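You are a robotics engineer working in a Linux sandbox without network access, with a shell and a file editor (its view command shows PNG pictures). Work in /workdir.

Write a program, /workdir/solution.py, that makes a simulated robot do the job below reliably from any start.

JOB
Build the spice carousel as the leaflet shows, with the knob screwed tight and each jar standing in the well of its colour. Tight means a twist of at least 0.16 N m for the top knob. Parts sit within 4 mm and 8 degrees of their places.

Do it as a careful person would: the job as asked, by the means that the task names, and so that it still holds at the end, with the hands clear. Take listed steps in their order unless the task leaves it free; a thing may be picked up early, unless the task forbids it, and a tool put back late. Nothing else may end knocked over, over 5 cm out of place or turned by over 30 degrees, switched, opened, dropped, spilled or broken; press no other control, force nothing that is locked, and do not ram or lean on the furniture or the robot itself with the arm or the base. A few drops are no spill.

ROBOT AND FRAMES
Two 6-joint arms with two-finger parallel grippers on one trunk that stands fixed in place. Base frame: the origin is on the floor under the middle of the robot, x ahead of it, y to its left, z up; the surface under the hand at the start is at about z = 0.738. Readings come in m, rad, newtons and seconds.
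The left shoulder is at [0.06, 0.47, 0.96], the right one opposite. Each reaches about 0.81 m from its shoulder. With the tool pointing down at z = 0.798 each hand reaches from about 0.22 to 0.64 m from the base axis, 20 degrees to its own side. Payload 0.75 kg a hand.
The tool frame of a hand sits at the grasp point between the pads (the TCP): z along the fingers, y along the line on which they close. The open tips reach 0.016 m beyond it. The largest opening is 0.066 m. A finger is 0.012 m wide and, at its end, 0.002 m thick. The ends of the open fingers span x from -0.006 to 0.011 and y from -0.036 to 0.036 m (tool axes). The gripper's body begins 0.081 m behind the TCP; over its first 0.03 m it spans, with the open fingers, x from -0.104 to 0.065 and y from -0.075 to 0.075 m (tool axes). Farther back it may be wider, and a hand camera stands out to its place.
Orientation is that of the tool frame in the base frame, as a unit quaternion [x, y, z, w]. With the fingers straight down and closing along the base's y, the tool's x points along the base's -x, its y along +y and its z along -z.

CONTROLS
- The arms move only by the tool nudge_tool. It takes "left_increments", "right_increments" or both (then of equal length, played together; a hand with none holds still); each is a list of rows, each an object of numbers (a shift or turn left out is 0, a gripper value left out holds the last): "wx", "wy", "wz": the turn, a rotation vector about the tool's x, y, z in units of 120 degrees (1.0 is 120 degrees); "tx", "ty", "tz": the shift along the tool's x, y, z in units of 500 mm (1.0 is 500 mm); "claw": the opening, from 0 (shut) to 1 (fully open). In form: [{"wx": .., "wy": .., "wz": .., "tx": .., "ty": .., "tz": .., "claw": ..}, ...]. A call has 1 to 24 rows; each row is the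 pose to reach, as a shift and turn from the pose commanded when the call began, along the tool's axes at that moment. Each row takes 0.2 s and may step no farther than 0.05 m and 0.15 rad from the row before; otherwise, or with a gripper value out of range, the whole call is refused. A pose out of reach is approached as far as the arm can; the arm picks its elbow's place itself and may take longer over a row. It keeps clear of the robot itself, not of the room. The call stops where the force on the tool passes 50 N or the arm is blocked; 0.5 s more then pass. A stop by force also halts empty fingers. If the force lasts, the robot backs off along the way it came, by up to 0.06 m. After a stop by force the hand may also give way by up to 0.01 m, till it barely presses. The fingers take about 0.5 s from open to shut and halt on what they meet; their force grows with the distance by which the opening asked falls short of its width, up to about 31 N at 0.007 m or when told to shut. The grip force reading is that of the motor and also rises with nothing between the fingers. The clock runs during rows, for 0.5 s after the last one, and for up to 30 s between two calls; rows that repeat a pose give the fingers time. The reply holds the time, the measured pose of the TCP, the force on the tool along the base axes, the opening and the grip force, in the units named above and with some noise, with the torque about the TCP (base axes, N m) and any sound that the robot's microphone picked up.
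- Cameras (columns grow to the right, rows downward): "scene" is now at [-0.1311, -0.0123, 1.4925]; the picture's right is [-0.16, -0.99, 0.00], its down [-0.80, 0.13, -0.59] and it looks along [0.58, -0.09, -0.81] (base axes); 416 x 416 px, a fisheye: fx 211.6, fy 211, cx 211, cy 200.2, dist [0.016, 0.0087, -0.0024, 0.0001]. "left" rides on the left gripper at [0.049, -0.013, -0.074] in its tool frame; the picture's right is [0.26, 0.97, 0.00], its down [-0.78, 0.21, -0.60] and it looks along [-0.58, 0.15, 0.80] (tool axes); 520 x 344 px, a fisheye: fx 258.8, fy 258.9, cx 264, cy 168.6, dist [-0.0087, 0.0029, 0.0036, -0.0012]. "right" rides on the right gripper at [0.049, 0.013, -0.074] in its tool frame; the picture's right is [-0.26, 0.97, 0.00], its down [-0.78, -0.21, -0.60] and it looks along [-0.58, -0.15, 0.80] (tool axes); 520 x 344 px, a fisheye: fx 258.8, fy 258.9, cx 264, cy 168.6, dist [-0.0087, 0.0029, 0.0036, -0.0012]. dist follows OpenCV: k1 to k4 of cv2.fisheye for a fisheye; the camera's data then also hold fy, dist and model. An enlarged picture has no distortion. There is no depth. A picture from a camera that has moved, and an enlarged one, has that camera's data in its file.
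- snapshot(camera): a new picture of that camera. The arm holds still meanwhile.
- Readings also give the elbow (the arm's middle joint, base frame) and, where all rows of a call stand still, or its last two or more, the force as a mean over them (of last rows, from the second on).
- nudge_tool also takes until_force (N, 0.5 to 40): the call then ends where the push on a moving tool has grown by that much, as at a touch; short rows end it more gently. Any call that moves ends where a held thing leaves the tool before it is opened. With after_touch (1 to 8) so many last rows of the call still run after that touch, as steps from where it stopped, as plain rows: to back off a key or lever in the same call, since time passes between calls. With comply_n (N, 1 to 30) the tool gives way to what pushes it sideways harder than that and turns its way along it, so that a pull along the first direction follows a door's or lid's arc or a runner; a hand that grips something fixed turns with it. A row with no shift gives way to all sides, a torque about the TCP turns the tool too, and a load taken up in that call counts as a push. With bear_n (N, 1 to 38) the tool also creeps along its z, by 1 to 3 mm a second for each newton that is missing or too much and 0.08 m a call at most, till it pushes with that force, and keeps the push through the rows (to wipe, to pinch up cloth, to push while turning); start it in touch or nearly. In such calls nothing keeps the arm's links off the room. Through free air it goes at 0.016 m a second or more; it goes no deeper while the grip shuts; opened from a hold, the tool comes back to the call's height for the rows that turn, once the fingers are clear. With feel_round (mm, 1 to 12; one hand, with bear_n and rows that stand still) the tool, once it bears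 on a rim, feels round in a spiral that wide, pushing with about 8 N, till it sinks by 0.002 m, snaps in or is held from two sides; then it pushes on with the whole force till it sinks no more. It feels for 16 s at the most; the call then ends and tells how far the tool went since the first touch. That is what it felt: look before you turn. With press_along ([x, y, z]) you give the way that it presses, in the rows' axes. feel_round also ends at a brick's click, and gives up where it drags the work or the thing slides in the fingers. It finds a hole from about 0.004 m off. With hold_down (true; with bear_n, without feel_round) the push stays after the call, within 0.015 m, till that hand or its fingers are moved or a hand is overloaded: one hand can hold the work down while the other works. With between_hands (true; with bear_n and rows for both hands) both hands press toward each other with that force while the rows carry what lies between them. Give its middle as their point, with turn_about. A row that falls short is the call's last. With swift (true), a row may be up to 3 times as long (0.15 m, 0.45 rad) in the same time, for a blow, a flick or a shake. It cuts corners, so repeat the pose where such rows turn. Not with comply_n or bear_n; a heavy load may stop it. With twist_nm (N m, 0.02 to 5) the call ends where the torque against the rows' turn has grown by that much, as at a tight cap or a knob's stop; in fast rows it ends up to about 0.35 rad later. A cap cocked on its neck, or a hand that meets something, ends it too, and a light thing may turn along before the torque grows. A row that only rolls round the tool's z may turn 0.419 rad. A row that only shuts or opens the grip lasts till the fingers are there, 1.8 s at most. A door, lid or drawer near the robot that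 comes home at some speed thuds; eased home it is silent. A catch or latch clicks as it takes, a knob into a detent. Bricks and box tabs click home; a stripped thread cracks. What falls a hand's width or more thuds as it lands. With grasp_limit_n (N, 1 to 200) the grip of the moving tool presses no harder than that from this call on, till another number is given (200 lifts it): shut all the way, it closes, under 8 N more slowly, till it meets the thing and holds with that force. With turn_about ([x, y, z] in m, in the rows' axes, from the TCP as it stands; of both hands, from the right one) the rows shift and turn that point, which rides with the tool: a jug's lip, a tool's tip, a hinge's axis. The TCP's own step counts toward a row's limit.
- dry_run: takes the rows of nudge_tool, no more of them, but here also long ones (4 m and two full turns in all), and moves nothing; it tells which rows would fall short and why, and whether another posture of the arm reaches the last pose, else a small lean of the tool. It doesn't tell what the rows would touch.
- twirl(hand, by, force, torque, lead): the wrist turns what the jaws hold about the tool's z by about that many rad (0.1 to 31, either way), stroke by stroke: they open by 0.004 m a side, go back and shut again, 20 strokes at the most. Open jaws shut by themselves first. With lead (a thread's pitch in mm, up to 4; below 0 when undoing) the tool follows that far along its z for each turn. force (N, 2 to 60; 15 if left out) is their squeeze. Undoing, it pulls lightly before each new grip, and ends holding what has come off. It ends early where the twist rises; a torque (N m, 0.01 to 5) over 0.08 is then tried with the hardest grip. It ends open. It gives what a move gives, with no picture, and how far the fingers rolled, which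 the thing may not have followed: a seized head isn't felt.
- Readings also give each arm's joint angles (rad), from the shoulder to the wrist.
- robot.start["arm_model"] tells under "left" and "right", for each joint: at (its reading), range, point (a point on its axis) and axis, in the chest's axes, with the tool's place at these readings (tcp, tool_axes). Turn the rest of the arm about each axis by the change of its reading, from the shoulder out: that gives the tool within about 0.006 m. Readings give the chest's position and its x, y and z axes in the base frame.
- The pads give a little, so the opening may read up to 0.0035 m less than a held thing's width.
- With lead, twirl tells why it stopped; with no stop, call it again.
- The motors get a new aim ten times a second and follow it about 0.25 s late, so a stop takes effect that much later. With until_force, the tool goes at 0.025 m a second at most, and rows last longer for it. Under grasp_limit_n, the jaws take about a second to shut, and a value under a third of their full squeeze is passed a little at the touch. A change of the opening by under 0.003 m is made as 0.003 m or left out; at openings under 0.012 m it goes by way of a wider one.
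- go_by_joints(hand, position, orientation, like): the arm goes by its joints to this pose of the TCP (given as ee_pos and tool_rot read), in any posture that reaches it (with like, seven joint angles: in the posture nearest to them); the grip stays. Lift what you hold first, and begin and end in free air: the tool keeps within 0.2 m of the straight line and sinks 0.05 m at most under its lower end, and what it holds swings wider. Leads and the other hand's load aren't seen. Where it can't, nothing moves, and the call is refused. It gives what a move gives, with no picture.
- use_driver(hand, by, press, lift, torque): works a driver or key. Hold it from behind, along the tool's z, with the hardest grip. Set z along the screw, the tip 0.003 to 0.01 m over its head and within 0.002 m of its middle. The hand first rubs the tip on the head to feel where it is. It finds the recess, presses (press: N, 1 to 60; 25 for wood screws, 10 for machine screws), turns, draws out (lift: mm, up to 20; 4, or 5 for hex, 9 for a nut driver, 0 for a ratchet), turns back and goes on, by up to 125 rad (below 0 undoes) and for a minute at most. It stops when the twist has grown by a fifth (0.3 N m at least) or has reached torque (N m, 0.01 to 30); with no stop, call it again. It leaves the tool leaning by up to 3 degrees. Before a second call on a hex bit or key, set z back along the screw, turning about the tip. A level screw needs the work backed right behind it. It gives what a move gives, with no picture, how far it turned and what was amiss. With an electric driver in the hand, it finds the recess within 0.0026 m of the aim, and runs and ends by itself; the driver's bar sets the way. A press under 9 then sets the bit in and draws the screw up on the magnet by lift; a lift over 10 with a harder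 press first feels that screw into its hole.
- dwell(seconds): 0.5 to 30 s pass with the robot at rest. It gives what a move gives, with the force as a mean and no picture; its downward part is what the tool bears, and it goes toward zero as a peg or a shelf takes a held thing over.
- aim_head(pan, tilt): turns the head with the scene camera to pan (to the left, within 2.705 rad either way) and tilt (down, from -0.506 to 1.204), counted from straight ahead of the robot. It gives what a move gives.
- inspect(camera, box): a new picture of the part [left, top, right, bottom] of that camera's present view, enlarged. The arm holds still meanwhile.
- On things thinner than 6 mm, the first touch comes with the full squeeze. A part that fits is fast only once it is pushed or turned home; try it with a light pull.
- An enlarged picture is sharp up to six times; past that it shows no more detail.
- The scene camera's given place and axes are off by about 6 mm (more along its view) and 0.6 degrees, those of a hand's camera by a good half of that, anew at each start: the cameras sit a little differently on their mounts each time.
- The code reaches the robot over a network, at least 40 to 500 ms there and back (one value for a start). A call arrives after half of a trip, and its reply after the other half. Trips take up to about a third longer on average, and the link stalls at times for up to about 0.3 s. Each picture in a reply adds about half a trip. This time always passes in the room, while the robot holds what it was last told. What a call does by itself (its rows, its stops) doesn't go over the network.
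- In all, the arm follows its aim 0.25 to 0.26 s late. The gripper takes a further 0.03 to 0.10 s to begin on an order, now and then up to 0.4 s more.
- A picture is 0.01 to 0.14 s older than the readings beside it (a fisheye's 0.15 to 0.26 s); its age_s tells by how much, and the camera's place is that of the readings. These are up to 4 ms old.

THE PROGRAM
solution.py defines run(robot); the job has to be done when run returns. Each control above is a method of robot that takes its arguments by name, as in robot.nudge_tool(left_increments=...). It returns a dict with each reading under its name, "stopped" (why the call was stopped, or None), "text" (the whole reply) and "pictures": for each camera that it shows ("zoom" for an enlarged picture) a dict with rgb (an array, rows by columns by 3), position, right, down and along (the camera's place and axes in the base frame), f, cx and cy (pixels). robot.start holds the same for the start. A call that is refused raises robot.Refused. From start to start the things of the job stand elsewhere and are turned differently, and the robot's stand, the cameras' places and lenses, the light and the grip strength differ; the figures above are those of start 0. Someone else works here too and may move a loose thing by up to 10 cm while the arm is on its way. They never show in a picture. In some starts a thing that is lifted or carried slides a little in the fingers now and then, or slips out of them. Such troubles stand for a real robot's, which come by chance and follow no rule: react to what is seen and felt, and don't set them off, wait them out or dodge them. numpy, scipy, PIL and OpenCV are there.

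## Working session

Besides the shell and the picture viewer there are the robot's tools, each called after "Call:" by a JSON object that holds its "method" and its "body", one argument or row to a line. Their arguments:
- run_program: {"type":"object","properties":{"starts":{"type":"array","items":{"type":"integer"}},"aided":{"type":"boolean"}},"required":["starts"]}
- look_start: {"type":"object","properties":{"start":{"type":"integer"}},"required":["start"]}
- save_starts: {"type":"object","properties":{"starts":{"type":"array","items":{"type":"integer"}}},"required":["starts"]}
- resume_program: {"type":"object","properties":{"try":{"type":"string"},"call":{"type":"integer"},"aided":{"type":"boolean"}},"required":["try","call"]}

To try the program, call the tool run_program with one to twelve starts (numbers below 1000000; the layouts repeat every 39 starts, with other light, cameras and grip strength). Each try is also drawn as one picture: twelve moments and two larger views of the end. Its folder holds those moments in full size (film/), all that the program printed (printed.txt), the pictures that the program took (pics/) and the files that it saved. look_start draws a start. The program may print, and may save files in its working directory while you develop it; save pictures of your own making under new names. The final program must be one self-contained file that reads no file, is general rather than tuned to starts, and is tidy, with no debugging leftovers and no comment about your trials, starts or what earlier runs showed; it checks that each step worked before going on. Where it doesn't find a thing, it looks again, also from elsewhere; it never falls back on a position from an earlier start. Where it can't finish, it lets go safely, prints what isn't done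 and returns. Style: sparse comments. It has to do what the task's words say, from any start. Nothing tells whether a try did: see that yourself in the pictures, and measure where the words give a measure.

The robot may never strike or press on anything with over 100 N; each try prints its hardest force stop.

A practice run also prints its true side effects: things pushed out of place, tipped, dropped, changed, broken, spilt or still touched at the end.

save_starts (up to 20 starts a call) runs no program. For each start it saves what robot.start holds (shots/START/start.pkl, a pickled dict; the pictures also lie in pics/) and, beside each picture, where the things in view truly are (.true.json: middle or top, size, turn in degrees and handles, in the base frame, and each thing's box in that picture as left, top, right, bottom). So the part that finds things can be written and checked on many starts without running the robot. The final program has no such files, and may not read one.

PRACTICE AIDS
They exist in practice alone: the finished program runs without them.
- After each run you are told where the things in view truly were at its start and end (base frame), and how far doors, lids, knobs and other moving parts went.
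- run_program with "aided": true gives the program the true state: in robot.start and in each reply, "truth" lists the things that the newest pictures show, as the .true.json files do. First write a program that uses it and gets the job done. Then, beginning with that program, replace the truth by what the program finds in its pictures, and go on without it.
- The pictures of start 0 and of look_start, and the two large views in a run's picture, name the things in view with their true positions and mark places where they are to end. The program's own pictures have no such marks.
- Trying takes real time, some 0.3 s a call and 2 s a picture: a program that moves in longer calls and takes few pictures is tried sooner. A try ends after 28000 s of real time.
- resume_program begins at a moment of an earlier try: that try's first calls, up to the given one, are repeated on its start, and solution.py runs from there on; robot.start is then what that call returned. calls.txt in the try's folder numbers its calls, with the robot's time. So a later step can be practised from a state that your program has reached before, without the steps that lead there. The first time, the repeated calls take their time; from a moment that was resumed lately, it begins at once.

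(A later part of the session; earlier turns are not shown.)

```bash
cd /workdir && cat src/p4* src/p5*
```

```text
# ---------------------------------------------------------------- driving the robot

class Link:
    """The robot and its newest readings."""

    def __init__(self, robot):
        self.robot, self.readings = robot, dict(robot.start)

    def call(self, control, **arguments):
        try:
            reply = getattr(self.robot, control)(**arguments)
        except self.robot.Refused as refusal:
            raise Trouble(f'{control} was refused: {refusal}') from refusal
        self.readings.update(reply)
        return reply


class Camera:
    """A camera with the errors of whatever carries it."""

    def look(self):
        self.wide = self.view_of(self.link.call('snapshot', camera=self.name)['pictures'][self.name])
        return self.wide

    def enlarge(self, point, radius):
        """An enlarged picture of a ball in the last full one."""
        wide = self.wide
        half = int(np.clip(wide.focal[0] * np.arctan2(radius, norm(point - wide.at)), 22, 160))
        left, top = np.clip(wide.project(point) - half, 0, wide.size - 2 * half).astype(int).tolist()
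        reply = self.link.call('inspect', camera=self.name, box=[left, top, left + 2 * half, top + 2 * half])
        return self.view_of(reply['pictures']['zoom'])


class Head(Camera):
    name = 'scene'
    error_doubt = spread(6, 10, 0.6, 0.6)

    def __init__(self, link, arms):
        self.link, self.arms, self.error = link, arms, np.zeros(6)

    def camera_pose(self, view, error):
        return view.given @ pose(error[..., :3], error[..., 3:])

    def view_of(self, picture):
        return View(picture, self, blocks=[block for arm in self.arms for block in arm.hand() + arm.limbs()])


class Lag:
    """Learns how far each joint rests from its aim, by its load and the way it came."""
    noise = np.array([1, 1.2, 1.5, 3, 3, 3]) * 1e-3

    def __init__(self):
        self.weights = np.array([[0, -3, 0, 0], [8, -3, 1.7, -1.7], [8, -4, 0, 0],
                                 [0, -2, 0, 0], [2, -3, 0, 0], [0, -3, 0, 0]]) * 1e-3
        self.doubt = np.tile(np.diag([3e-3, 2e-3, 7e-4, 7e-4]) ** 2, (6, 1, 1))

    @staticmethod
    def features(joints, ways):
        loads = joint_loads(joints)
        return np.stack([np.ones_like(ways), ways, loads, ways * abs(loads)], -1)

    def __call__(self, joints, ways):
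        return (self.features(joints, ways) * self.weights).sum(-1)

    def learn(self, joints, ways, lags, moved):
        features, surprise = self.features(joints, ways), lags - self(joints, ways)
        self.doubt[:, 0, 0] += 5e-4 ** 2
        for k in np.flatnonzero(moved | (surprise * ways < 0)):
            reach = self.doubt[k] @ features[k]
            gain = reach / (features[k] @ reach + self.noise[k] ** 2)
            self.weights[k] += gain * surprise[k]
            self.doubt[k] -= np.outer(gain, reach)


class Arm(Frame, Camera):
    """As a frame, the true pose of the tool. The errors are those of the joints' zeros,
    their sag under load, the shoulder's place and the camera's seat."""
    error_doubt = np.r_[np.array([1.2, 1.2, 1.2, 3, 3, 3, 0, 0.05, 0.15, 0.3, 0.3, 0]) * DEG,
                        np.full(3, 6 * MM), spread(3, 4, 0.3, 0.3)]

    def __init__(self, link, name):
        super().__init__()
        self.link, self.name, self.side = link, name, 1 if name == 'right' else -1
        self.error, self.lag = np.zeros(len(self.error_doubt)), Lag()
        self.error[7:9] = 0.02 * DEG, 0.15 * DEG
        self.shoulder = shoulder_of(self.side)
        self.mount = inv(self.read_pose()) @ given_pose(link.readings['pictures'][name])
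        self.rest = inverse(self.side, pose(self.shoulder + [0.25, 0, 0.15], np.pi * Y))
        self.lose_aim()

    def reading(self, what):
        return np.array(self.link.readings[f'{self.name}_{what}'])

    def read_pose(self):
        return pose(self.reading('ee_pos'), Rotation.from_quat(self.reading('tool_rot')).as_rotvec())

    def read(self):
        self.joints = inverse(self.side, self.read_pose())
        self.opening = float(self.reading('width'))
        self.local = self.tool_at(self.joints)

    def lose_aim(self):
        self.read()
        self.ways, self.aim_known = np.zeros(6), False
        self.aim = self.joints - self.lag(self.joints, self.ways)

    def tool_at(self, joints, error=None):
        error = self.error if error is None else error
        true = joints + error[..., :6] + error[..., 6:12] * joint_loads(joints)
        return shifted(forward(self.side, true)[2], error[..., 12:15])

    def joints_for(self, tool):
        joints = inverse(self.side, shifted(tool, -self.error[12:15])) - self.error[:6]
        return joints - self.error[6:12] * joint_loads(joints - self.error[6:12] * joint_loads(joints))

    def reach(self, points):
        return norm((points - self.shoulder - self.error[12:15])[..., :2], axis=-1)

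    def camera_pose(self, view, error):
        seat = inv(forward(self.side, view.joints)[2]) @ view.given
        return self.tool_at(view.joints, error) @ seat @ pose(error[..., 15:18], error[..., 18:])

    def hand(self):
        return [apply(self.pose, block) for block in hand_blocks(self.side, round(self.opening / MM))]

    def limbs(self):
        elbow, wrist, _ = forward(self.side, self.joints + self.error[:6])
        cube = box(*[(-40, 40)] * 3)
        return [np.vstack([elbow + cube, end + cube]) for end in (self.shoulder, wrist)]

    def view_of(self, picture):
        return View(picture, self, self.joints, self.hand()[:-1])

    def act(self, control, **arguments):
        reply = self.link.call(control, **arguments)
        self.read()
        if reply['stopped']:
            self.lose_aim()
            raise Trouble(f'the {self.name} arm stopped: {reply["stopped"]}')
        self.aim_known &= 'out of reach' not in reply['text']
        return reply

    def look(self):
        self.act('dwell', seconds=0.8)
        return super().look()

    def send(self, aims, claw=None, **options):
        for first in range(0, len(aims), 24):
            part = aims[first:first + 24]
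            moves = inv(forward(self.side, self.aim)[2]) @ forward(self.side, part)[2]
            values = np.hstack([origin(moves) / 0.5, turn_of(moves) / (120 * DEG)])
            rows = [dict(zip(('tx', 'ty', 'tz', 'wx', 'wy', 'wz'), row)) for row in values.tolist()]
            if claw is not None:
                rows[0]['claw'] = claw
            self.act('nudge_tool', **{f'{self.name}_increments': rows}, **options)
            self.aim = part[-1]

    def follow(self, legs, pace=0.028, touching=False, press=0.0):
        """Goes along legs of joint angles by `pace` metres a row, with the joints' lag made up for."""
        path = self.joints[None]
        for leg in legs:
            path = np.vstack([path, paced(self.side, np.vstack([path[-1], leg]), pace, 0.1)])
        path = path[1:]
        aims, ways, turned_at = [], self.ways, path[0]
        for here, there in zip(path, path[1:]):
            onward = np.where(abs(there - here) > 4e-4, np.sign(there - here), ways)
            if (onward != ways)[:3].any() and pace < 0.02:
                aims.append(here - self.lag(here, onward))
            ways, turned_at = onward, np.where(onward != ways, here, turned_at)
            aims.append(there - self.lag(there, ways))
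        aims = np.vstack([self.aim, aims - press * yield_per_newton(self.side, np.array(aims))])
        self.send(np.vstack([paced(self.side, aims[k:k + 2], 0.045, 0.135)[1:] for k in range(len(aims) - 1)]))
        self.ways, moved = ways, (self.joints - turned_at) * ways > 2e-3
        if touching:
            return
        if self.aim_known:
            self.lag.learn(self.joints, ways, self.joints - self.aim, moved)
        else:
            self.aim = np.where(moved, self.joints - self.lag(self.joints, ways), self.aim)

    def line(self, goal):
        """Joint angles along the straight way to this pose of the tool, as near as the joints allow."""
        move = inv(self.pose) @ goal
        shares = np.linspace(0, 1, 2 + int(norm(origin(move)) / 0.01 + norm(turn_of(move)) / 0.05))[1:, None]
        return within_stops(self.joints_for(self.pose @ pose(shares * origin(move), shares * turn_of(move))))

    def slide(self, goal, pace=0.008, touching=False):
        self.follow([self.line(goal)], pace, touching)

    def miss(self, goal, point=PAD):
        return (apply(goal, point[None]) - apply(self.pose, point[None]))[0]

    def trim(self, point, shift):
        """Shifts a point of the tool a little sideways by the waist and the wrist, which stick least."""
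        shares = np.array([0.4, 0, 0, 1, 1, 0])
        spots = apply(self.tool_at(self.joints + 1e-6 * np.eye(7, 6)), point[None])[:, 0, :2]
        slopes = (spots[:6] - spots[6]).T / 1e-6 * shares
        self.follow([self.joints + shares * np.linalg.solve(slopes.T @ slopes + 1e-3 * np.eye(6), shift[:2] @ slopes)])

    def settle(self, goal, across, along, point=PAD, tries=3):
        """Goes on till this point of the tool is so near its goal, across and along the vertical."""
        self.slide(goal)
        for _ in range(tries):
            miss = self.miss(goal, point)
            if abs(miss[2]) > along or norm(miss[:2]) > 4 * MM:
                self.slide(goal)
            elif norm(miss[:2]) > across:
                self.trim(point, miss)
        if norm(self.miss(goal, point) * [1, 1, 0.5]) > 5 * MM:
            raise Trouble(f'the {self.name} hand is held up')

    def relax(self):
        """Stops pushing on whatever the hand touches."""
        self.ways = np.zeros(6)
        self.follow([self.joints], touching=True)

    def set_opening(self, opening, **options):
        self.send(np.tile(self.aim, (3, 1)), float(np.clip(opening / FULL_OPENING, 0, 1)), **options)

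    def find_aim(self):
        """Gives the motors a known aim again; the hand has to be in free air."""
        tool = forward(self.side, self.aim)[2]
        self.act('go_by_joints', hand=self.name, position=origin(tool).tolist(),
                 orientation=Rotation.from_matrix(tool[:3, :3]).as_quat().tolist(),
                 like=np.insert(self.aim, 2, 0).tolist())
        self.aim_known = True


def within_stops(joints):
    return joints.clip(JOINT_LOW - 0.08, JOINT_HIGH + 0.015)


def paced(side, corners, shift, turn):
    """A path of joint angles cut into even steps of at most this shift and turn."""
    fine = np.vstack([np.linspace(here, there, 2 + int(abs(there - here).max() / 0.05))[:-1]
                      for here, there in zip(corners, corners[1:])] + [corners[-1]])
    tools = forward(side, fine)[2]
    moves = inv(tools[:-1]) @ tools[1:]
    costs = np.max([norm(origin(moves), axis=1) / shift, norm(turn_of(moves), axis=1) / turn,
                    abs(np.diff(fine, axis=0)).max(1) / turn], 0)
    spent = np.r_[0, np.cumsum(costs + 1e-9)]
    steps = np.linspace(0, spent[-1], 2 + int(spent[-1]))
    return np.column_stack([np.interp(steps, spent, joint) for joint in fine.T])


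# ---------------------------------------------------------------- planning

# How high the fingertips stand on each kind of thing, mm.
TIP_HEIGHT = {'foot': 30, 'bearing': 1.8, 'large tray': 20, 'column': 45, 'small tray': 58, 'knob': 6, 'jar': 50}
LEANS = np.array([0, 14, 27, 38, 49, 56, 64, -14]) * DEG
STAND_OFF, LEAST_GAP, GOOD_GAP = 0.07, 0.004, 0.014
TAKE_SLACK, RELEASE_SLACK = 0.018, 0.011
NOTHING = np.zeros((0, 3))

Hold = namedtuple('Hold', 'cost thing arm lean tool place blockers swept')
Move = namedtuple('Move', 'cost take put')
Spot = namedtuple('Spot', 'cost at blockers ground')


def cheapest(options):
    return min(filter(None, options), key=lambda option: option.cost, default=None)


def backed(tool, by):
    return tool @ pose(np.multiply.outer(by, -Z))


def raised(frame, by):
    return shifted(frame, np.multiply.outer(by, Z))


def strain(joints):
    """How awkward a posture is; infinite where the arm cannot take it well."""
    margin = np.minimum(joints - JOINT_LOW, JOINT_HIGH - joints)
    cost = 0.5 * np.exp(-margin.clip(0) / 0.2).sum(-1) + 0.08 * (joints[..., [3, 5]] ** 2).sum(-1)
    return np.where(margin.min(-1) > 0, cost, np.inf)


class Planner:
    def __init__(self, scene, arms):
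        self.scene, self.arms = scene, arms
        self.borders, self.setbacks = None, Counter()

    def mark_table(self):
        """Takes the table to reach at least as far as the things on it."""
        feet = np.vstack([apply(thing.pose, thing.skin()) for thing in self.scene.things])
        self.borders = ConvexHull(feet[:, :2]).equations

    def table_spots(self, radius):
        spots = np.array(list(itertools.product(*map(np.arange, *WORK_AREA, (0.012, 0.012)), self.scene.table.at[2:])))
        return spots[(spots[:, :2] @ self.borders[:, :2].T + self.borders[:, 2]).max(1) < -radius]

    def loose(self, thing):
        return thing.parent is self.scene.table and thing not in (self.scene.foot, self.scene.leaflet)

    def others(self, frame):
        return [thing for thing in self.scene.things if frame not in thing.lineage()]

    def sweep(self, arm, joints, opening, load=NOTHING):
        """Points on the hand, its load and the underside of the forearm along these postures."""
        hand = apply(arm.tool_at(joints), np.vstack([hand_skin(arm.side, round(opening / MM)), load]))
        elbow, wrist, _ = forward(arm.side, joints + arm.error[:6])
        shell = 0.04 * np.vstack([CIRCLE[::3], unit(CIRCLE[::3] - Z), -Z])
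        forearm = np.linspace(wrist, elbow, 11)[:6, :, None] + shell
        return np.vstack([hand.reshape(-1, 3), forearm.reshape(-1, 3)])

    def gaps(self, points, things):
        """The room between the points and each thing, and lastly the table."""
        gaps = []
        for thing in things:
            near = points[abs(points[:, 1] - thing.middle[1]) < thing.bulk + 0.03]
            near = near[norm(near - thing.middle, axis=1) < thing.bulk + 0.03]
            gaps.append(thing.distance(near).min() if len(near) else 0.03)
        return np.array(gaps + [points[:, 2].min() - self.scene.table.at[2]])

    def tools_on(self, thing, place, lean):
        """The tool's poses all round a thing at this place, leaning so far from its axis."""
        height = TIP_HEIGHT[thing.kind] * self.scene.mm + 6 * MM * (np.cos(lean) + abs(np.sin(lean)))
        return place @ pose(height * Z) @ about(Z, np.arange(0, 360, 10) * DEG) @ about(Y, np.pi - lean) @ pose(-PAD)

    def hold(self, arm, thing, place, lean, way, slack):
        """The best way to stand the hand on a thing that comes or goes straight along `way`."""
        tools = self.tools_on(thing, place, lean)[:, None]
        empty = arm.joints_for(backed(tools, np.linspace(0, STAND_OFF, 4)))
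        laden = arm.joints_for(shifted(tools, np.linspace(0, way, 2 + int(norm(way) / 0.03))))
        strains = np.hstack([strain(empty), strain(laden)]).max(1) + 0.3 * abs(lean - 20 * DEG)
        strains += 0.2 * self.setbacks[thing, arm, lean] ** 2 + 0.05 * self.setbacks[thing, arm] ** 2
        others, best = self.others(thing), None
        for k in np.argsort(strains):
            if strains[k] >= (best.cost if best else np.inf):
                break
            swept = np.vstack([self.sweep(arm, empty[k], thing.grip_width + slack),
                               self.sweep(arm, laden[k, 1:], thing.grip_width)])
            *gaps, over_table = self.gaps(swept, others)
            blockers = [other for other, gap in zip(others, gaps) if gap < LEAST_GAP]
            if over_table > MM and all(map(self.loose, blockers)):
                cost = strains[k] + 2 * np.clip(1 - min(gaps) / GOOD_GAP, 0, 1) + sum(3 + 40 * b.radius for b in blockers)
                best = cheapest([best, Hold(cost, thing, arm, lean, tools[k, 0], place, blockers, swept)])
        return best

    def takes(self, thing, place, leans=LEANS):
        holds = {(arm, lean): self.hold(arm, thing, place, lean, 0.025 * Z, TAKE_SLACK) for arm in self.arms for lean in leans}
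        return {way: hold for way, hold in holds.items() if hold}

    def puts(self, thing, place, rise, ways):
        holds = {(arm, lean): self.hold(arm, thing, place, lean, rise * Z, RELEASE_SLACK) for arm, lean in ways}
        return {way: hold for way, hold in holds.items() if hold}

    def drag(self, way):
        foot = self.scene.foot
        return cheapest(self.hold(arm, foot, foot.pose, lean, way, TAKE_SLACK) for arm in self.arms for lean in LEANS[4:6])

    def twist(self, arm, thing, place):
        """Angles that turn the held thing to and fro at this place, as far as the hand has room."""
        limits = []
        for turns in np.outer([1, -1], np.arange(4, 29, 4) * DEG):
            joints = arm.joints_for(place @ about(Z, turns) @ inv(thing.local))
            others = [other for other in self.others(arm) if other is not self.scene.foot]
            fits = [np.isfinite(strain(one)) and self.gaps(self.sweep(arm, one[None], arm.opening), others).min() > LEAST_GAP
                    for one in joints[1:]]
            limits.append(turns[(fits + [False]).index(False)])
        return np.interp(np.arange(17), [0, 4, 12, 16], [0, *limits, 0])

    @staticmethod
    def pair(takes, puts):
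        return cheapest(Move(takes[way].cost + puts[way].cost, takes[way], puts[way]) for way in takes if way in puts)

    def free_spots(self, thing, keep_clear, stages):
        """Places on the table for a thing, the best first: near, roomy and in easy reach at each stage."""
        spots = self.table_spots(thing.radius)
        low = keep_clear[keep_clear[:, 2] < self.scene.table.at[2] + thing.height + GOOD_GAP]
        taken = np.vstack([apply(other.pose, other.skin()) for other in self.others(thing)])
        room = cKDTree(taken[:, :2]).query(spots[:, :2])[0] - thing.radius
        free = (room > 0.028) & (cKDTree(low[:, :2]).query(spots[:, :2])[0] > thing.radius + GOOD_GAP)
        cost = 0.5 * norm(spots - thing.at, axis=1) - 4 * room.clip(0, 0.07)
        for ways in stages:
            cost += 5 * np.min([abs(arm.reach(spots) - 0.43 - 0.2 * np.sin(lean)) - 0.12 for arm, lean in ways], 0).clip(0)
        chosen = []
        for spot in spots[free][np.argsort(cost[free])]:
            if len(chosen) < 12 and all(norm(spot - other) > 0.05 for other in chosen):
                chosen.append(spot)
        return [pose(spot) for spot in chosen]

    def aside(self, thing, keep_clear, onward=None, takes=None):
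        """A move to a free spot; with `onward`, to one from which one of these holds can follow."""
        takes, moves = takes or self.takes(thing, thing.pose), []
        for place in self.free_spots(thing, keep_clear, filter(None, (takes, onward))):
            move = self.pair(takes, self.puts(thing, place, 0.025, takes))
            if move and onward:
                after = self.pair(self.takes(thing, place, {lean for _, lean in onward}), onward)
                move = after and move._replace(cost=move.cost + after.cost)
            if move and not move.put.blockers:
                moves.append(move)
            if len(moves) == 2:
                break
        return cheapest(moves)

    def relay(self, thing, keep_clear, puts):
        """A move that lets one of these holds follow, or at least hands the thing to their arm."""
        any_lean = {(arm, lean): hold for (arm, _), hold in puts.items() for lean in LEANS}
        return self.aside(thing, keep_clear, puts) or self.aside(thing, keep_clear, any_lean)

    def route(self, arm, goal):
        """Legs of joint angles from where the arm is to the goal, as low as keeps clear of everything."""
        held, others = self.scene.riding(arm), self.others(arm)
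        load = np.vstack([NOTHING] + [apply(inv(arm.pose) @ thing.pose, thing.skin()) for thing in held])
        ends = np.array([arm.joints, goal])
        tools = arm.tool_at(ends)
        at_ends = self.gaps(self.sweep(arm, ends, arm.opening, load), others) - 2 * MM

        def clear(leg, room):
            swept = self.sweep(arm, paced(arm.side, leg, 0.015, 0.1), arm.opening, load)
            return (self.gaps(swept, others) >= np.minimum(at_ends, room)).all()

        def exits(tool, height, room):
            moves = np.vstack([0 * X, 0.06 * CIRCLE[::4]]) + max(height - origin(tool)[2], 0) * Z
            legs = (arm.joints_for(shifted(tool, np.linspace(0, move, 6))).clip(JOINT_LOW, JOINT_HIGH) for move in moves)
            return [leg for leg in legs if clear(leg, room)]

        for room, rise in itertools.product((0.022, 0.012, 0.005), (0, 0.04, 0.08, 0.13, 0.18, 0.24, 0.3)):
            firsts, lasts = (exits(tool, origin(tools)[:, 2].min() + rise, room) for tool in tools)
            for first, last in itertools.product(firsts[:1 if room > 0.02 else 4], lasts[:1 if rise < 0.08 else 7]):
                across = np.array([first[-1], last[-1]])
                if clear(across, room):
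                    return first, across, last[::-1]
        raise Trouble(f'the {arm.name} arm finds no free way')

    def work_spots(self):
        """Places for the foot where one hand can stand upright over it and the other reaches it too."""
        foot, knob, options = self.scene.foot, self.scene.parts['knob'], []
        spots = np.vstack([foot.at, self.table_spots(foot.radius - 0.01)])
        near, far = np.sort([arm.reach(spots) for arm in self.arms], 0)
        for k in np.flatnonzero((near < 0.53) & (far < 0.65)):
            track = np.linspace(foot.at, spots[k], 20)[:, None] + foot.radius * CIRCLE
            ground = np.vstack([*track, self.surround(spots[k])])
            blockers = [other for other in self.others(foot) if other.distance(ground).min() < 0.01]
            cost = norm(spots[k] - foot.at) + 2.5 * far[k] + sum(0.03 + other.radius for other in blockers)
            cost += 0.08 * (min(self.arms, key=lambda arm: arm.reach(spots[k])).reach(knob.at) > 0.7)
            options.append(Spot(cost, spots[k], blockers, ground))
        return sorted(options, key=lambda option: option.cost)

    def surround(self, spot):
        """Points that cover the ground which the carousel needs."""
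        radius = self.scene.parts['large tray'].radius + 0.012
        return spot + np.vstack([share * radius * CIRCLE for share in (0.25, 0.5, 0.75, 1)])
```

```bash
cd /workdir && cat src/p6*
```

```text
# ---------------------------------------------------------------- looking

# Where each hand looks from to calibrate itself: x, y to its own side, height over the table (m),
# then its heading from the line to the shoulder, its lean and its spin (degrees).
LOOKOUTS = [(0.42, 0.40, 0.22, 0, 0, 0), (0.36, 0.20, 0.31, 0, 0, 90), (0.36, 0.08, 0.31, 0, 0, -110),
            (0.48, 0.30, 0.16, 0, 0, -60), (0.42, 0.25, 0.22, 45, 35, -150), (0.46, 0.30, 0.22, -40, 35, 150),
            (0.42, 0.00, 0.28, 0, 20, 0), (0.45, 0.32, 0.13, 50, 30, 0), (0.40, 0.28, 0.12, 0, 0, 130)]
VIEW_SLACK = spread(0.5, 0.5, 0.12, 0.12)
FAIR_MATCH, FAINT_MATCH = 0.5, 0.35


class Looker:
    """Moves the arms through free air and keeps the scene up to date."""

    def __init__(self, robot):
        self.link, self.scene = Link(robot), Scene()
        self.arms = [Arm(self.link, name) for name in ('left', 'right')]
        self.head = Head(self.link, self.arms)
        self.finder, self.planner = Finder(self.scene), Planner(self.scene, self.arms)

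    def move(self, arm, joints):
        if not arm.aim_known:
            arm.find_aim()
        arm.follow(self.planner.route(arm, joints))

    def rest(self, arm):
        if abs(arm.joints - arm.rest).max() > 0.1:
            self.move(arm, arm.rest)

    def withdraw(self, arm):
        """Takes the arm to its rest over the top of anything, wherever that may stand."""
        if abs(arm.joints - arm.rest).max() > 0.1:
            arm.follow([arm.line(raised(arm.pose, max(self.scene.table.at[2] + 0.33 - arm.at[2], 0))), arm.rest])

    def travel(self, arm, tool):
        for other in self.arms:
            if other is not arm:
                self.rest(other)
        self.move(arm, within_stops(arm.joints_for(tool)))
        self.watch()

    def close_up(self, thing):
        return self.head.enlarge(thing.middle, thing.bulk + 0.02)

    def watch(self):
        """Checks that all things on the table are still where they were."""
        scene, wide = self.scene, self.head.look()
        for thing in scene.kit:
            if thing.parent is scene.table:
                match, share = scene.match([wide], scene.riding(thing))
                if share > 0.5 and match < FAINT_MATCH:
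                    self.locate([self.close_up(thing)], thing)

    def table_views(self):
        for arm in self.arms:
            self.withdraw(arm)
        self.link.call('aim_head', pan=0.0, tilt=0.9)
        self.head.look()
        spots = itertools.product((0.33, 0.62), (0.42, 0.14, -0.14, -0.42), self.scene.table.at[2:] + 0.03)
        return [self.head.enlarge(np.array(spot), 0.21) for spot in spots]

    def hand_views(self, arm):
        """Pictures from those lookouts that are clear of everything."""
        for x, y, height, *angles in LOOKOUTS:
            spot = np.array([x, -arm.side * y, self.scene.table.at[2] + height])
            heading, lean, spin = np.array(angles) * DEG * [arm.side, 1, arm.side]
            tool = pose(spot, (bearing_of(spot - arm.shoulder) + heading) * Z) @ about(Y, np.pi - lean) @ about(Z, spin)
            joints = arm.joints_for(tool).clip(JOINT_LOW, JOINT_HIGH)
            if self.planner.gaps(self.planner.sweep(arm, joints[None], arm.opening), self.scene.things).min() > 0.02:
                self.travel(arm, arm.tool_at(joints))
                yield arm.look()

    def calibrate(self, views):
        scene = self.scene
        doubts = {thing: spread(20, yaw=3) for thing in scene.things}
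        doubts.update({view: VIEW_SLACK for view in views if view.rig is not self.head})
        doubts[scene.table] = spread(z=10)
        scene.fit(views, scene.things, doubts, rigs=self.arms + [self.head], scale_doubt=0.05)

    def first_survey(self):
        scene, finder = self.scene, self.finder
        for thing in scene.things:
            thing.parent = None
        views = self.table_views()
        finder.find_foot(views)
        finder.find_leaflet([self.head.wide] + views)
        finder.find(views)
        for arm in self.arms:
            for count, view in enumerate(self.hand_views(arm), 1):
                scene.search([view], view, spread(12, 12, 4, 4), scene.things)
                scene.fit([view], scene.things, {view: spread(20, 20, 5, 5)}, (6, 4, 3, 2))
                if scene.match([view], scene.things)[0] > 0.6:
                    views.append(view)
                if count in (1, 3):
                    self.calibrate(views)
            if sum(view.rig is arm for view in views) < 4:
                raise Trouble(f'the {arm.name} hand cannot find its bearings')
            self.calibrate(views)
        self.review(views)
        self.calibrate(views)
        self.planner.mark_table()

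    def survey(self):
        """Finds all things anew, from the head and, if that is not enough, from the hands."""
        views = self.table_views()
        for thing in self.scene.kit:
            if thing.parent is self.scene.table:
                self.track(views, self.freedom(thing, 3))
        self.review(views)
        lookouts = (view for arm in self.arms if not self.scene.riding(arm) for view in self.hand_views(arm))
        while not all(thing.known for thing in self.scene.kit):
            more = list(itertools.islice(lookouts, 3))
            if not more:
                return
            self.finder.find(more)

    def review(self, views):
        """Forgets the places of things that are not seen there, and looks for all that are missing."""
        for thing in self.scene.riding(self.scene.table):
            match, share = self.scene.match(views, [thing])
            if thing in self.scene.kit and share > 0.4 and match < FAIR_MATCH:
                thing.parent = None
        self.finder.find(views)

    def freedom(self, thing, slip):
        """The doubts of a thing that may have slid by `slip` mm, and of the trays that turn on it."""
        turns = thing.kind in WELLS or tilt_of(thing.pose) > 1
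        trays = {tray: spread(yaw=4) for tray in self.scene.riding(thing) if tray.kind in WELLS and tray is not thing}
        return {thing: spread(slip, yaw=3 * turns), **trays}

    def track(self, views, doubts):
        """Fits things that should be about where they are thought to be; tells whether they were found."""
        scene, tried = self.scene, []
        things, start = scene.riding(next(iter(doubts))), {thing: thing.local for thing in doubts}
        for reach in (0, 1, 3):
            for thing, doubt in doubts.items():
                thing.local = start[thing]
            for thing, doubt in doubts.items() if reach else ():
                scene.search(views, thing, reach * doubt)
            scene.fit(views, things, doubts, (6, 4, 2))
            scene.fit(views, things, doubts, (3, 2, 1.5))
            tried.append((scene.match(views, things)[0], -reach, {thing: thing.local for thing in doubts}))
            if tried[-1][0] > 0.75:
                break
        match, _, best = max(tried)
        for thing in doubts:
            thing.local = (best if match > FAIR_MATCH else start)[thing]
        return match > FAIR_MATCH

    def locate(self, views, thing, slip=3):
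        if not self.track(views, self.freedom(thing, slip)):
            raise Trouble(f'the {thing.name} is no longer where it was')
```

```bash
cd /workdir && cat src/p7*; cat dev/x4.py; cat dev/stop1.py
```

```text
# ---------------------------------------------------------------- handling things

STACK = ('bearing', 'large tray', 'column', 'small tray', 'knob')
HOVER, LIFT = 0.015, 0.025


class Handler(Looker):
    """Picks things up and sets them down."""

    def __init__(self, robot):
        super().__init__(robot)
        self.hold = None

    def support_of(self, thing):
        if thing.colour:
            return self.scene.parts['large tray' if thing.colour in LOWER else 'small tray']
        return self.scene.foot

    def seat_of(self, thing):
        scene, support = self.scene, self.support_of(thing)
        if thing.colour:
            return origin(support.pose @ pose((WELLS[support.kind][thing.colour] + WELL_FLOOR * Z) * scene.mm))
        below = STACK[:STACK.index(thing.kind)]
        return support.at + (FOOT_TOP * scene.mm + sum(scene.parts[kind].height for kind in below)) * Z

    def mouth_of(self, thing):
        """Where a thing first meets its well or the rod."""
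        if thing.colour:
            return self.seat_of(thing) + (WELL_RIM - WELL_FLOOR) * self.scene.mm * Z
        return self.scene.foot.top

    def ground_under(self, thing):
        """What would bear the held thing if the fingers opened, if anything."""
        scene = self.scene
        if thing is scene.foot or apply(thing.pose, thing.skin())[:, 2].min() < scene.table.at[2] + 4 * MM:
            return scene.table
        from_mouth = thing.at - self.mouth_of(thing)
        return self.support_of(thing) if norm(from_mouth[:2]) < 0.02 and from_mouth[2] < -3 * MM else None

    def is_gripped(self, arm, thing):
        return -5 * MM < arm.opening - thing.grip_width < 4 * MM

    def grip(self, hold):
        self.hold, arm, thing = hold, hold.arm, hold.thing
        arm.set_opening(thing.grip_width + TAKE_SLACK)
        self.travel(arm, backed(hold.tool, STAND_OFF))
        for distance, across, along in ((0.027, 2.5 * MM, 4 * MM), (0, 1.2 * MM, MM + thing.height / 40)):
            self.locate([arm.look()], thing if thing.parent is self.scene.table else self.scene.foot)
            arm.settle(shifted(backed(hold.tool, distance), thing.at - origin(hold.place)), across, along)
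        arm.set_opening(0)
        if not self.is_gripped(arm, thing):
            arm.set_opening(thing.grip_width + TAKE_SLACK)
            raise Trouble(f'the fingers missed the {thing.name}')
        thing.attach(arm)
        thing.local[1, 3] = 0

    def take(self, hold):
        self.grip(hold)
        hold.arm.slide(raised(hold.arm.pose, LIFT))
        self.gauge(hold.arm, hold.thing)

    def gauge(self, arm, thing):
        """Measures how a thing sits in the hand."""
        views = [arm.look()]
        doubts = {thing: spread(1.5, 1.5, 2, 2) if thing.kind in WELLS else spread(1.5, 1, 0.1 if thing.kind == 'knob' else 1)}
        if not (self.is_gripped(arm, thing) and self.track(views, doubts)):
            raise Trouble(f'the {thing.name} does not sit well in the hand')
        return views

    def tool_for(self, thing, spot):
        """The tool's pose that stands the held thing upright on this spot."""
        return upright(thing.pose, spot) @ inv(thing.local)

    def release(self, arm, thing, ground):
        scene = self.scene
        arm.relax()
        arm.set_opening(thing.grip_width + RELEASE_SLACK)
        if ground is scene.table:
            spot = np.r_[thing.at[:2], ground.at[2]]
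        elif ground is scene.foot:
            spot = np.r_[thing.at[:2], max(thing.at[2], self.seat_of(thing)[2])]
            ground.attach(scene.table, shifted(ground.pose, (spot - ground.at) * [1, 1, 0]))
        else:
            spot = self.seat_of(thing)
        thing.attach(ground, upright(thing.pose, spot))
        arm.slide(backed(arm.pose, STAND_OFF), 0.012)

    def set_down(self, hold):
        arm, thing, table = hold.arm, hold.thing, self.scene.table
        self.travel(arm, raised(hold.tool, LIFT))
        self.gauge(arm, thing)
        tool = self.tool_for(thing, origin(hold.place))
        arm.slide(raised(tool, 6 * MM))
        arm.slide(tool, 0.003, touching=True)
        if self.ground_under(thing) is not table:
            raise Trouble(f'the {thing.name} does not come down on the table')
        self.release(arm, thing, table)
        self.locate([arm.look()], thing)

    def clear_away(self, thing, keep_clear, onward=None, depth=0):
        """Moves a thing to a free spot, and first whatever is in the way of that."""
        for _ in range(4 if depth < 3 else 0):
            move = self.planner.relay(thing, keep_clear, onward) if onward else self.planner.aside(thing, keep_clear)
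            if not move:
                break
            if not move.take.blockers:
                self.take(move.take)
                return self.set_down(move.put)
            self.clear_away(move.take.blockers[0], np.vstack([keep_clear, move.take.swept]), depth=depth + 1)
        raise Trouble(f'there is no way to move the {thing.name}')

    def free_hand(self):
        """Gets the working hand out into free air; it keeps only what would fall."""
        arm, thing = self.hold.arm, self.hold.thing
        arm.act('dwell', seconds=1.5)
        if thing.parent is arm and not self.is_gripped(arm, thing):
            thing.parent = None
            arm.set_opening(arm.opening + RELEASE_SLACK)
        if thing.parent is not arm:
            arm.slide(backed(arm.pose, STAND_OFF / 2), touching=True)
        elif self.ground_under(thing):
            self.release(arm, thing, self.ground_under(thing))

    def recover(self):
        """Empties the hands and finds out how things stand."""
        hold, planner = self.hold, self.planner
        if hold:
            planner.setbacks.update([(hold.thing, hold.arm), (hold.thing, hold.arm, hold.lean)])
            self.free_hand()
        self.survey()
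        if hold and hold.thing.parent is hold.arm:
            move = planner.aside(hold.thing, planner.surround(self.scene.foot.at), takes={(hold.arm, hold.lean): hold})
            self.set_down(move.put if move else hold)
        self.hold = None


# ---------------------------------------------------------------- the job

STEPS = ('bearing', 'large tray', *LOWER, 'column', 'small tray', 'knob', *UPPER)
STROKE, HARDEST_PRESS = 0.018, 17.0
KNOB_TORQUE = 0.25


class Builder(Handler):
    def __init__(self, robot):
        super().__init__(robot)
        self.steps = [{**self.scene.parts, **self.scene.jars}[step] for step in STEPS]
        self.work_spot, self.knob_tight = None, False

    def place_foot(self):
        """Slides the foot to where both arms can work on it; it is too heavy to lift."""
        planner, foot = self.planner, self.scene.foot
        for spot in planner.work_spots()[:40]:
            if norm(spot.at - foot.at) < 0.012 or planner.drag(spot.at - foot.at):
                break
        else:
            raise Trouble('there is no place for the foot')
        for blocker in spot.blockers:
            if blocker.distance(spot.ground).min() < 0.01:
                self.clear_away(blocker, spot.ground)
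        for _ in range(6):
            hold = norm(spot.at - foot.at) > 0.012 and planner.drag(spot.at - foot.at)
            if not hold:
                break
            if hold.blockers:
                self.clear_away(hold.blockers[0], np.vstack([spot.ground, hold.swept]))
            else:
                self.drag_foot(hold, spot.at)
        if norm(spot.at - foot.at) > 0.02:
            raise Trouble('the foot does not come to its place')
        self.work_spot = spot.at

    def drag_foot(self, hold, spot):
        arm, foot = hold.arm, hold.thing
        self.grip(hold)
        for _ in range(3):
            if norm((spot - foot.at)[:2]) > 4 * MM:
                arm.slide(shifted(arm.pose, spot - foot.at), 0.006, touching=True)
        self.release(arm, foot, self.scene.table)
        self.locate([arm.look()], foot)

    def insert(self, hold, depth):
        """Lowers the held thing by `depth` into its place, trying aside while it lands on a rim."""
        arm, thing, foot = hold.arm, hold.thing, self.scene.foot
        self.travel(arm, shifted(hold.tool, self.mouth_of(thing) + HOVER * Z - origin(hold.place)))
        for count in range(12):
            if not self.track(self.gauge(arm, thing), self.freedom(foot, 1)):
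                self.head.look()
                self.locate([self.close_up(foot)], foot, 1)
            aside = 0.8 * MM * np.sqrt(max(count - 1, 0)) * level(count * 137.5 * DEG)
            tool = self.tool_for(thing, self.mouth_of(thing) + aside)
            arm.slide(raised(tool, 9 * MM))
            arm.settle(raised(tool, 4 * MM), (0.9 if thing.colour else 0.5) * MM, 2.5 * MM, origin(thing.local), 6)
            arm.slide(shifted(arm.pose, arm.miss(raised(tool, -depth), origin(thing.local))), 0.003, touching=True)
            if thing.at[2] < self.mouth_of(thing)[2] - 0.45 * depth:
                return
            arm.slide(raised(tool, HOVER))
        raise Trouble(f'the {thing.name} does not go into its place')

    def work_down(self, arm, thing):
        """Slides the held thing down the rod; where it sticks, presses on it and twists it to and fro."""
        place, seat = upright(thing.pose, thing.at * [1, 1, 0]), self.seat_of(thing)[2]
        press, step, stalls = 0.0, STROKE, 0
        for count in range(1, 70):
            start = thing.at[2]
            end = max(start - step, seat - 2 * MM)
            turns = self.planner.twist(arm, thing, raised(place, max(end - STROKE, seat))) if press else np.zeros(3)
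            tools = raised(place, np.linspace(start, end, len(turns))) @ about(Z, turns) @ inv(thing.local)
            arm.follow([arm.joints_for(tools)[1:]], 0.021 if press else 0.006, True, press)
            gain = start - thing.at[2]
            stalls = (stalls + 1) * (gain < MM)
            if press and count % 6 == 0 or thing.at[2] < seat + MM:
                self.gauge(arm, thing)
            if thing.at[2] < seat + MM or stalls > 4:
                return
            press = np.clip(press + (4 if gain < 0.7 * STROKE else -6), 0, HARDEST_PRESS)
            step = np.clip(gain, 0, STROKE) if press else STROKE

    def screw_down(self, arm, knob):
        for _ in range(4):
            print(arm.act('twirl', hand=arm.name, by=25, force=15, torque=KNOB_TORQUE, lead=THREAD_PITCH * knob.scale)['text'][-400:])
            arm.look()
        arm.lose_aim()
        self.knob_tight = True

    def fasten(self, arm, thing):
        """Takes the held thing the rest of its way, lets go and sees how it sits."""
        if thing.kind == 'knob':
            self.screw_down(arm, thing)
        elif not thing.colour:
            self.work_down(arm, thing)
        self.release(arm, thing, self.support_of(thing))
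        views = [arm.look(), self.head.look() and self.close_up(self.scene.foot)]
        doubts = self.freedom(self.scene.foot, 3)
        doubts[thing] = doubts.get(thing, 0) + (spread(1.5, 2, 2) if thing.colour else spread(z=2))
        if not self.track(views, doubts) or self.scene.match(views, [thing])[0] < FAIR_MATCH:
            raise Trouble(f'the {thing.name} is not seen in its place')

    def is_done(self, thing):
        if not thing.known or thing.parent is not self.support_of(thing):
            return False
        if thing.kind == 'knob':
            return self.knob_tight
        off = thing.at - self.seat_of(thing)
        return norm(off[:2]) < 3.5 * MM and off[2] < 2 * MM and tilt_of(thing.pose) < 6 * DEG

    def bring(self, thing):
        """Makes one move toward getting this thing to its place."""
        scene, planner = self.scene, self.planner
        seat, keep_clear = self.seat_of(thing), planner.surround(scene.foot.at)
        rise = self.mouth_of(thing)[2] + HOVER - seat[2]
        puts = planner.puts(thing, pose(seat), rise, itertools.product(self.arms, [0] if thing.kind == 'knob' else LEANS))
        if not puts:
            raise Trouble(f'the place of the {thing.name} is out of reach')
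        if thing.parent is scene.foot:
            move = planner.pair(puts, puts)
        else:
            move = planner.pair(planner.takes(thing, thing.pose, {lean for _, lean in puts}), puts)
        if not move:
            self.clear_away(thing, keep_clear, puts)
        elif move.take.blockers or move.put.blockers:
            blocker = (move.take.blockers + move.put.blockers)[0]
            self.clear_away(blocker, np.vstack([keep_clear, move.take.swept, move.put.swept]))
        elif thing.parent is scene.foot:
            self.grip(move.put._replace(tool=shifted(move.put.tool, thing.at - seat), place=thing.pose))
            self.fasten(move.put.arm, thing)
        else:
            self.take(move.take)
            self.insert(move.put, {'jar': 13, 'knob': 4}.get(thing.kind, 8) * MM)
            self.fasten(move.put.arm, thing)

    def open_steps(self):
        return [thing for thing in self.steps if not self.is_done(thing)]

    def work(self):
        """Does the next thing that is due; tells whether the carousel is finished."""
        foot = self.scene.foot
        if self.planner.borders is None:
            self.first_survey()
        elif not self.open_steps():
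            for arm in self.arms:
                self.rest(arm)
            self.survey()
            return not self.open_steps()
        elif not (foot.known and self.open_steps()[0].known):
            raise Trouble('a part that is due cannot be seen')
        elif self.work_spot is None or norm(foot.at - self.work_spot) > 0.03 and len(self.scene.riding(foot)) == 1:
            self.place_foot()
        else:
            self.bring(self.open_steps()[0])
        return False

    def build(self):
        troubles, upset = Counter(), False
        for _ in range(120):
            try:
                if upset and self.planner.borders is not None:
                    self.recover()
                upset = False
                if self.work():
                    return
            except Trouble as trouble:
                print(f'Looking again, since {trouble}.')
                upset = True
                troubles[len(self.open_steps())] += 1
                if max(troubles.values()) > 7:
                    return


def run(robot):
    builder = Builder(robot)
    builder.build()
    left = ', '.join(thing.name for thing in builder.open_steps())
    print(f'Not done: {left}.' if left else 'The carousel is built.')
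def _st(tag,arm,knob):
    r=REC.log[-1][2];T=REC.truth
    _tr(tag,'spin %.3f lag %.0f'%(arm.joints[5],(arm.joints-arm.aim)[5]*1e3),'h %.1f'%((arm.at[2]-B.scene.table.at[2])*1e3),'F',arm.reading('wrist_force'),'M',arm.reading('torque')[2],'w',arm.opening,arm.reading('gripper_force'),[(np.round(np.array(T[n]['centre'])*1e3).astype(int).tolist(),T[n]['yaw'],T[n]['tilt']) for n in('top knob','carousel foot')],T['small carousel tray']['yaw'])
def _screw(s,arm,knob):
    spin=np.eye(6)[5]*arm.side
    def turn(by,step,**k):
        arm.send(arm.aim+np.linspace(0,by,1+int(np.ceil(abs(by)/step)))[1:,None]*spin,**k)
    _st('start',arm,knob)
    for stroke in range(12):
        try: turn(2.8-arm.aim@spin,0.25,twist_nm=0.1)
        except Trouble as e:
            _tr(e);_st('stop',arm,knob);break
        _st('turned',arm,knob)
        arm.relax();arm.set_opening(knob.grip_width+RELEASE_SLACK)
        grasp=knob.local
        knob.attach(s.scene.foot,pose(np.r_[s.scene.foot.at[:2],knob.at[2]]))
        turn(-5.6,0.4)
        v=[arm.look()];_st('back',arm,knob)
        s.track(v,{**s.freedom(s.scene.foot,2),knob:spread(z=1.5)})
        goal=upright(arm.pose@about(Y,np.pi),knob.at+(TIP_HEIGHT['knob']*s.scene.mm+0.016)*Z)@about(Y,np.pi)
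        arm.settle(goal,0.7*MM,1.5*MM)
        arm.set_opening(0,grasp_limit_n=10);knob.attach(arm)
    arm.look();_st('look',arm,knob)
    arm.relax();arm.set_opening(knob.grip_width+RELEASE_SLACK);turn(-1.5-arm.aim@spin,0.4);turn(0.1,0.05);_st('free',arm,knob)
    arm.set_opening(0,grasp_limit_n=200);arm.look();_st('shut',arm,knob)
    for k in range(30):
        turn(0.02+0.002*k,0.02)
        if k%2: arm.look();_st('step',arm,knob)
    raise RuntimeError('end')
Builder.screw_down=_screw
# stop at the first trouble after the survey
def _norecover(s): raise RuntimeError('trouble')
Builder.recover=_norecover
```

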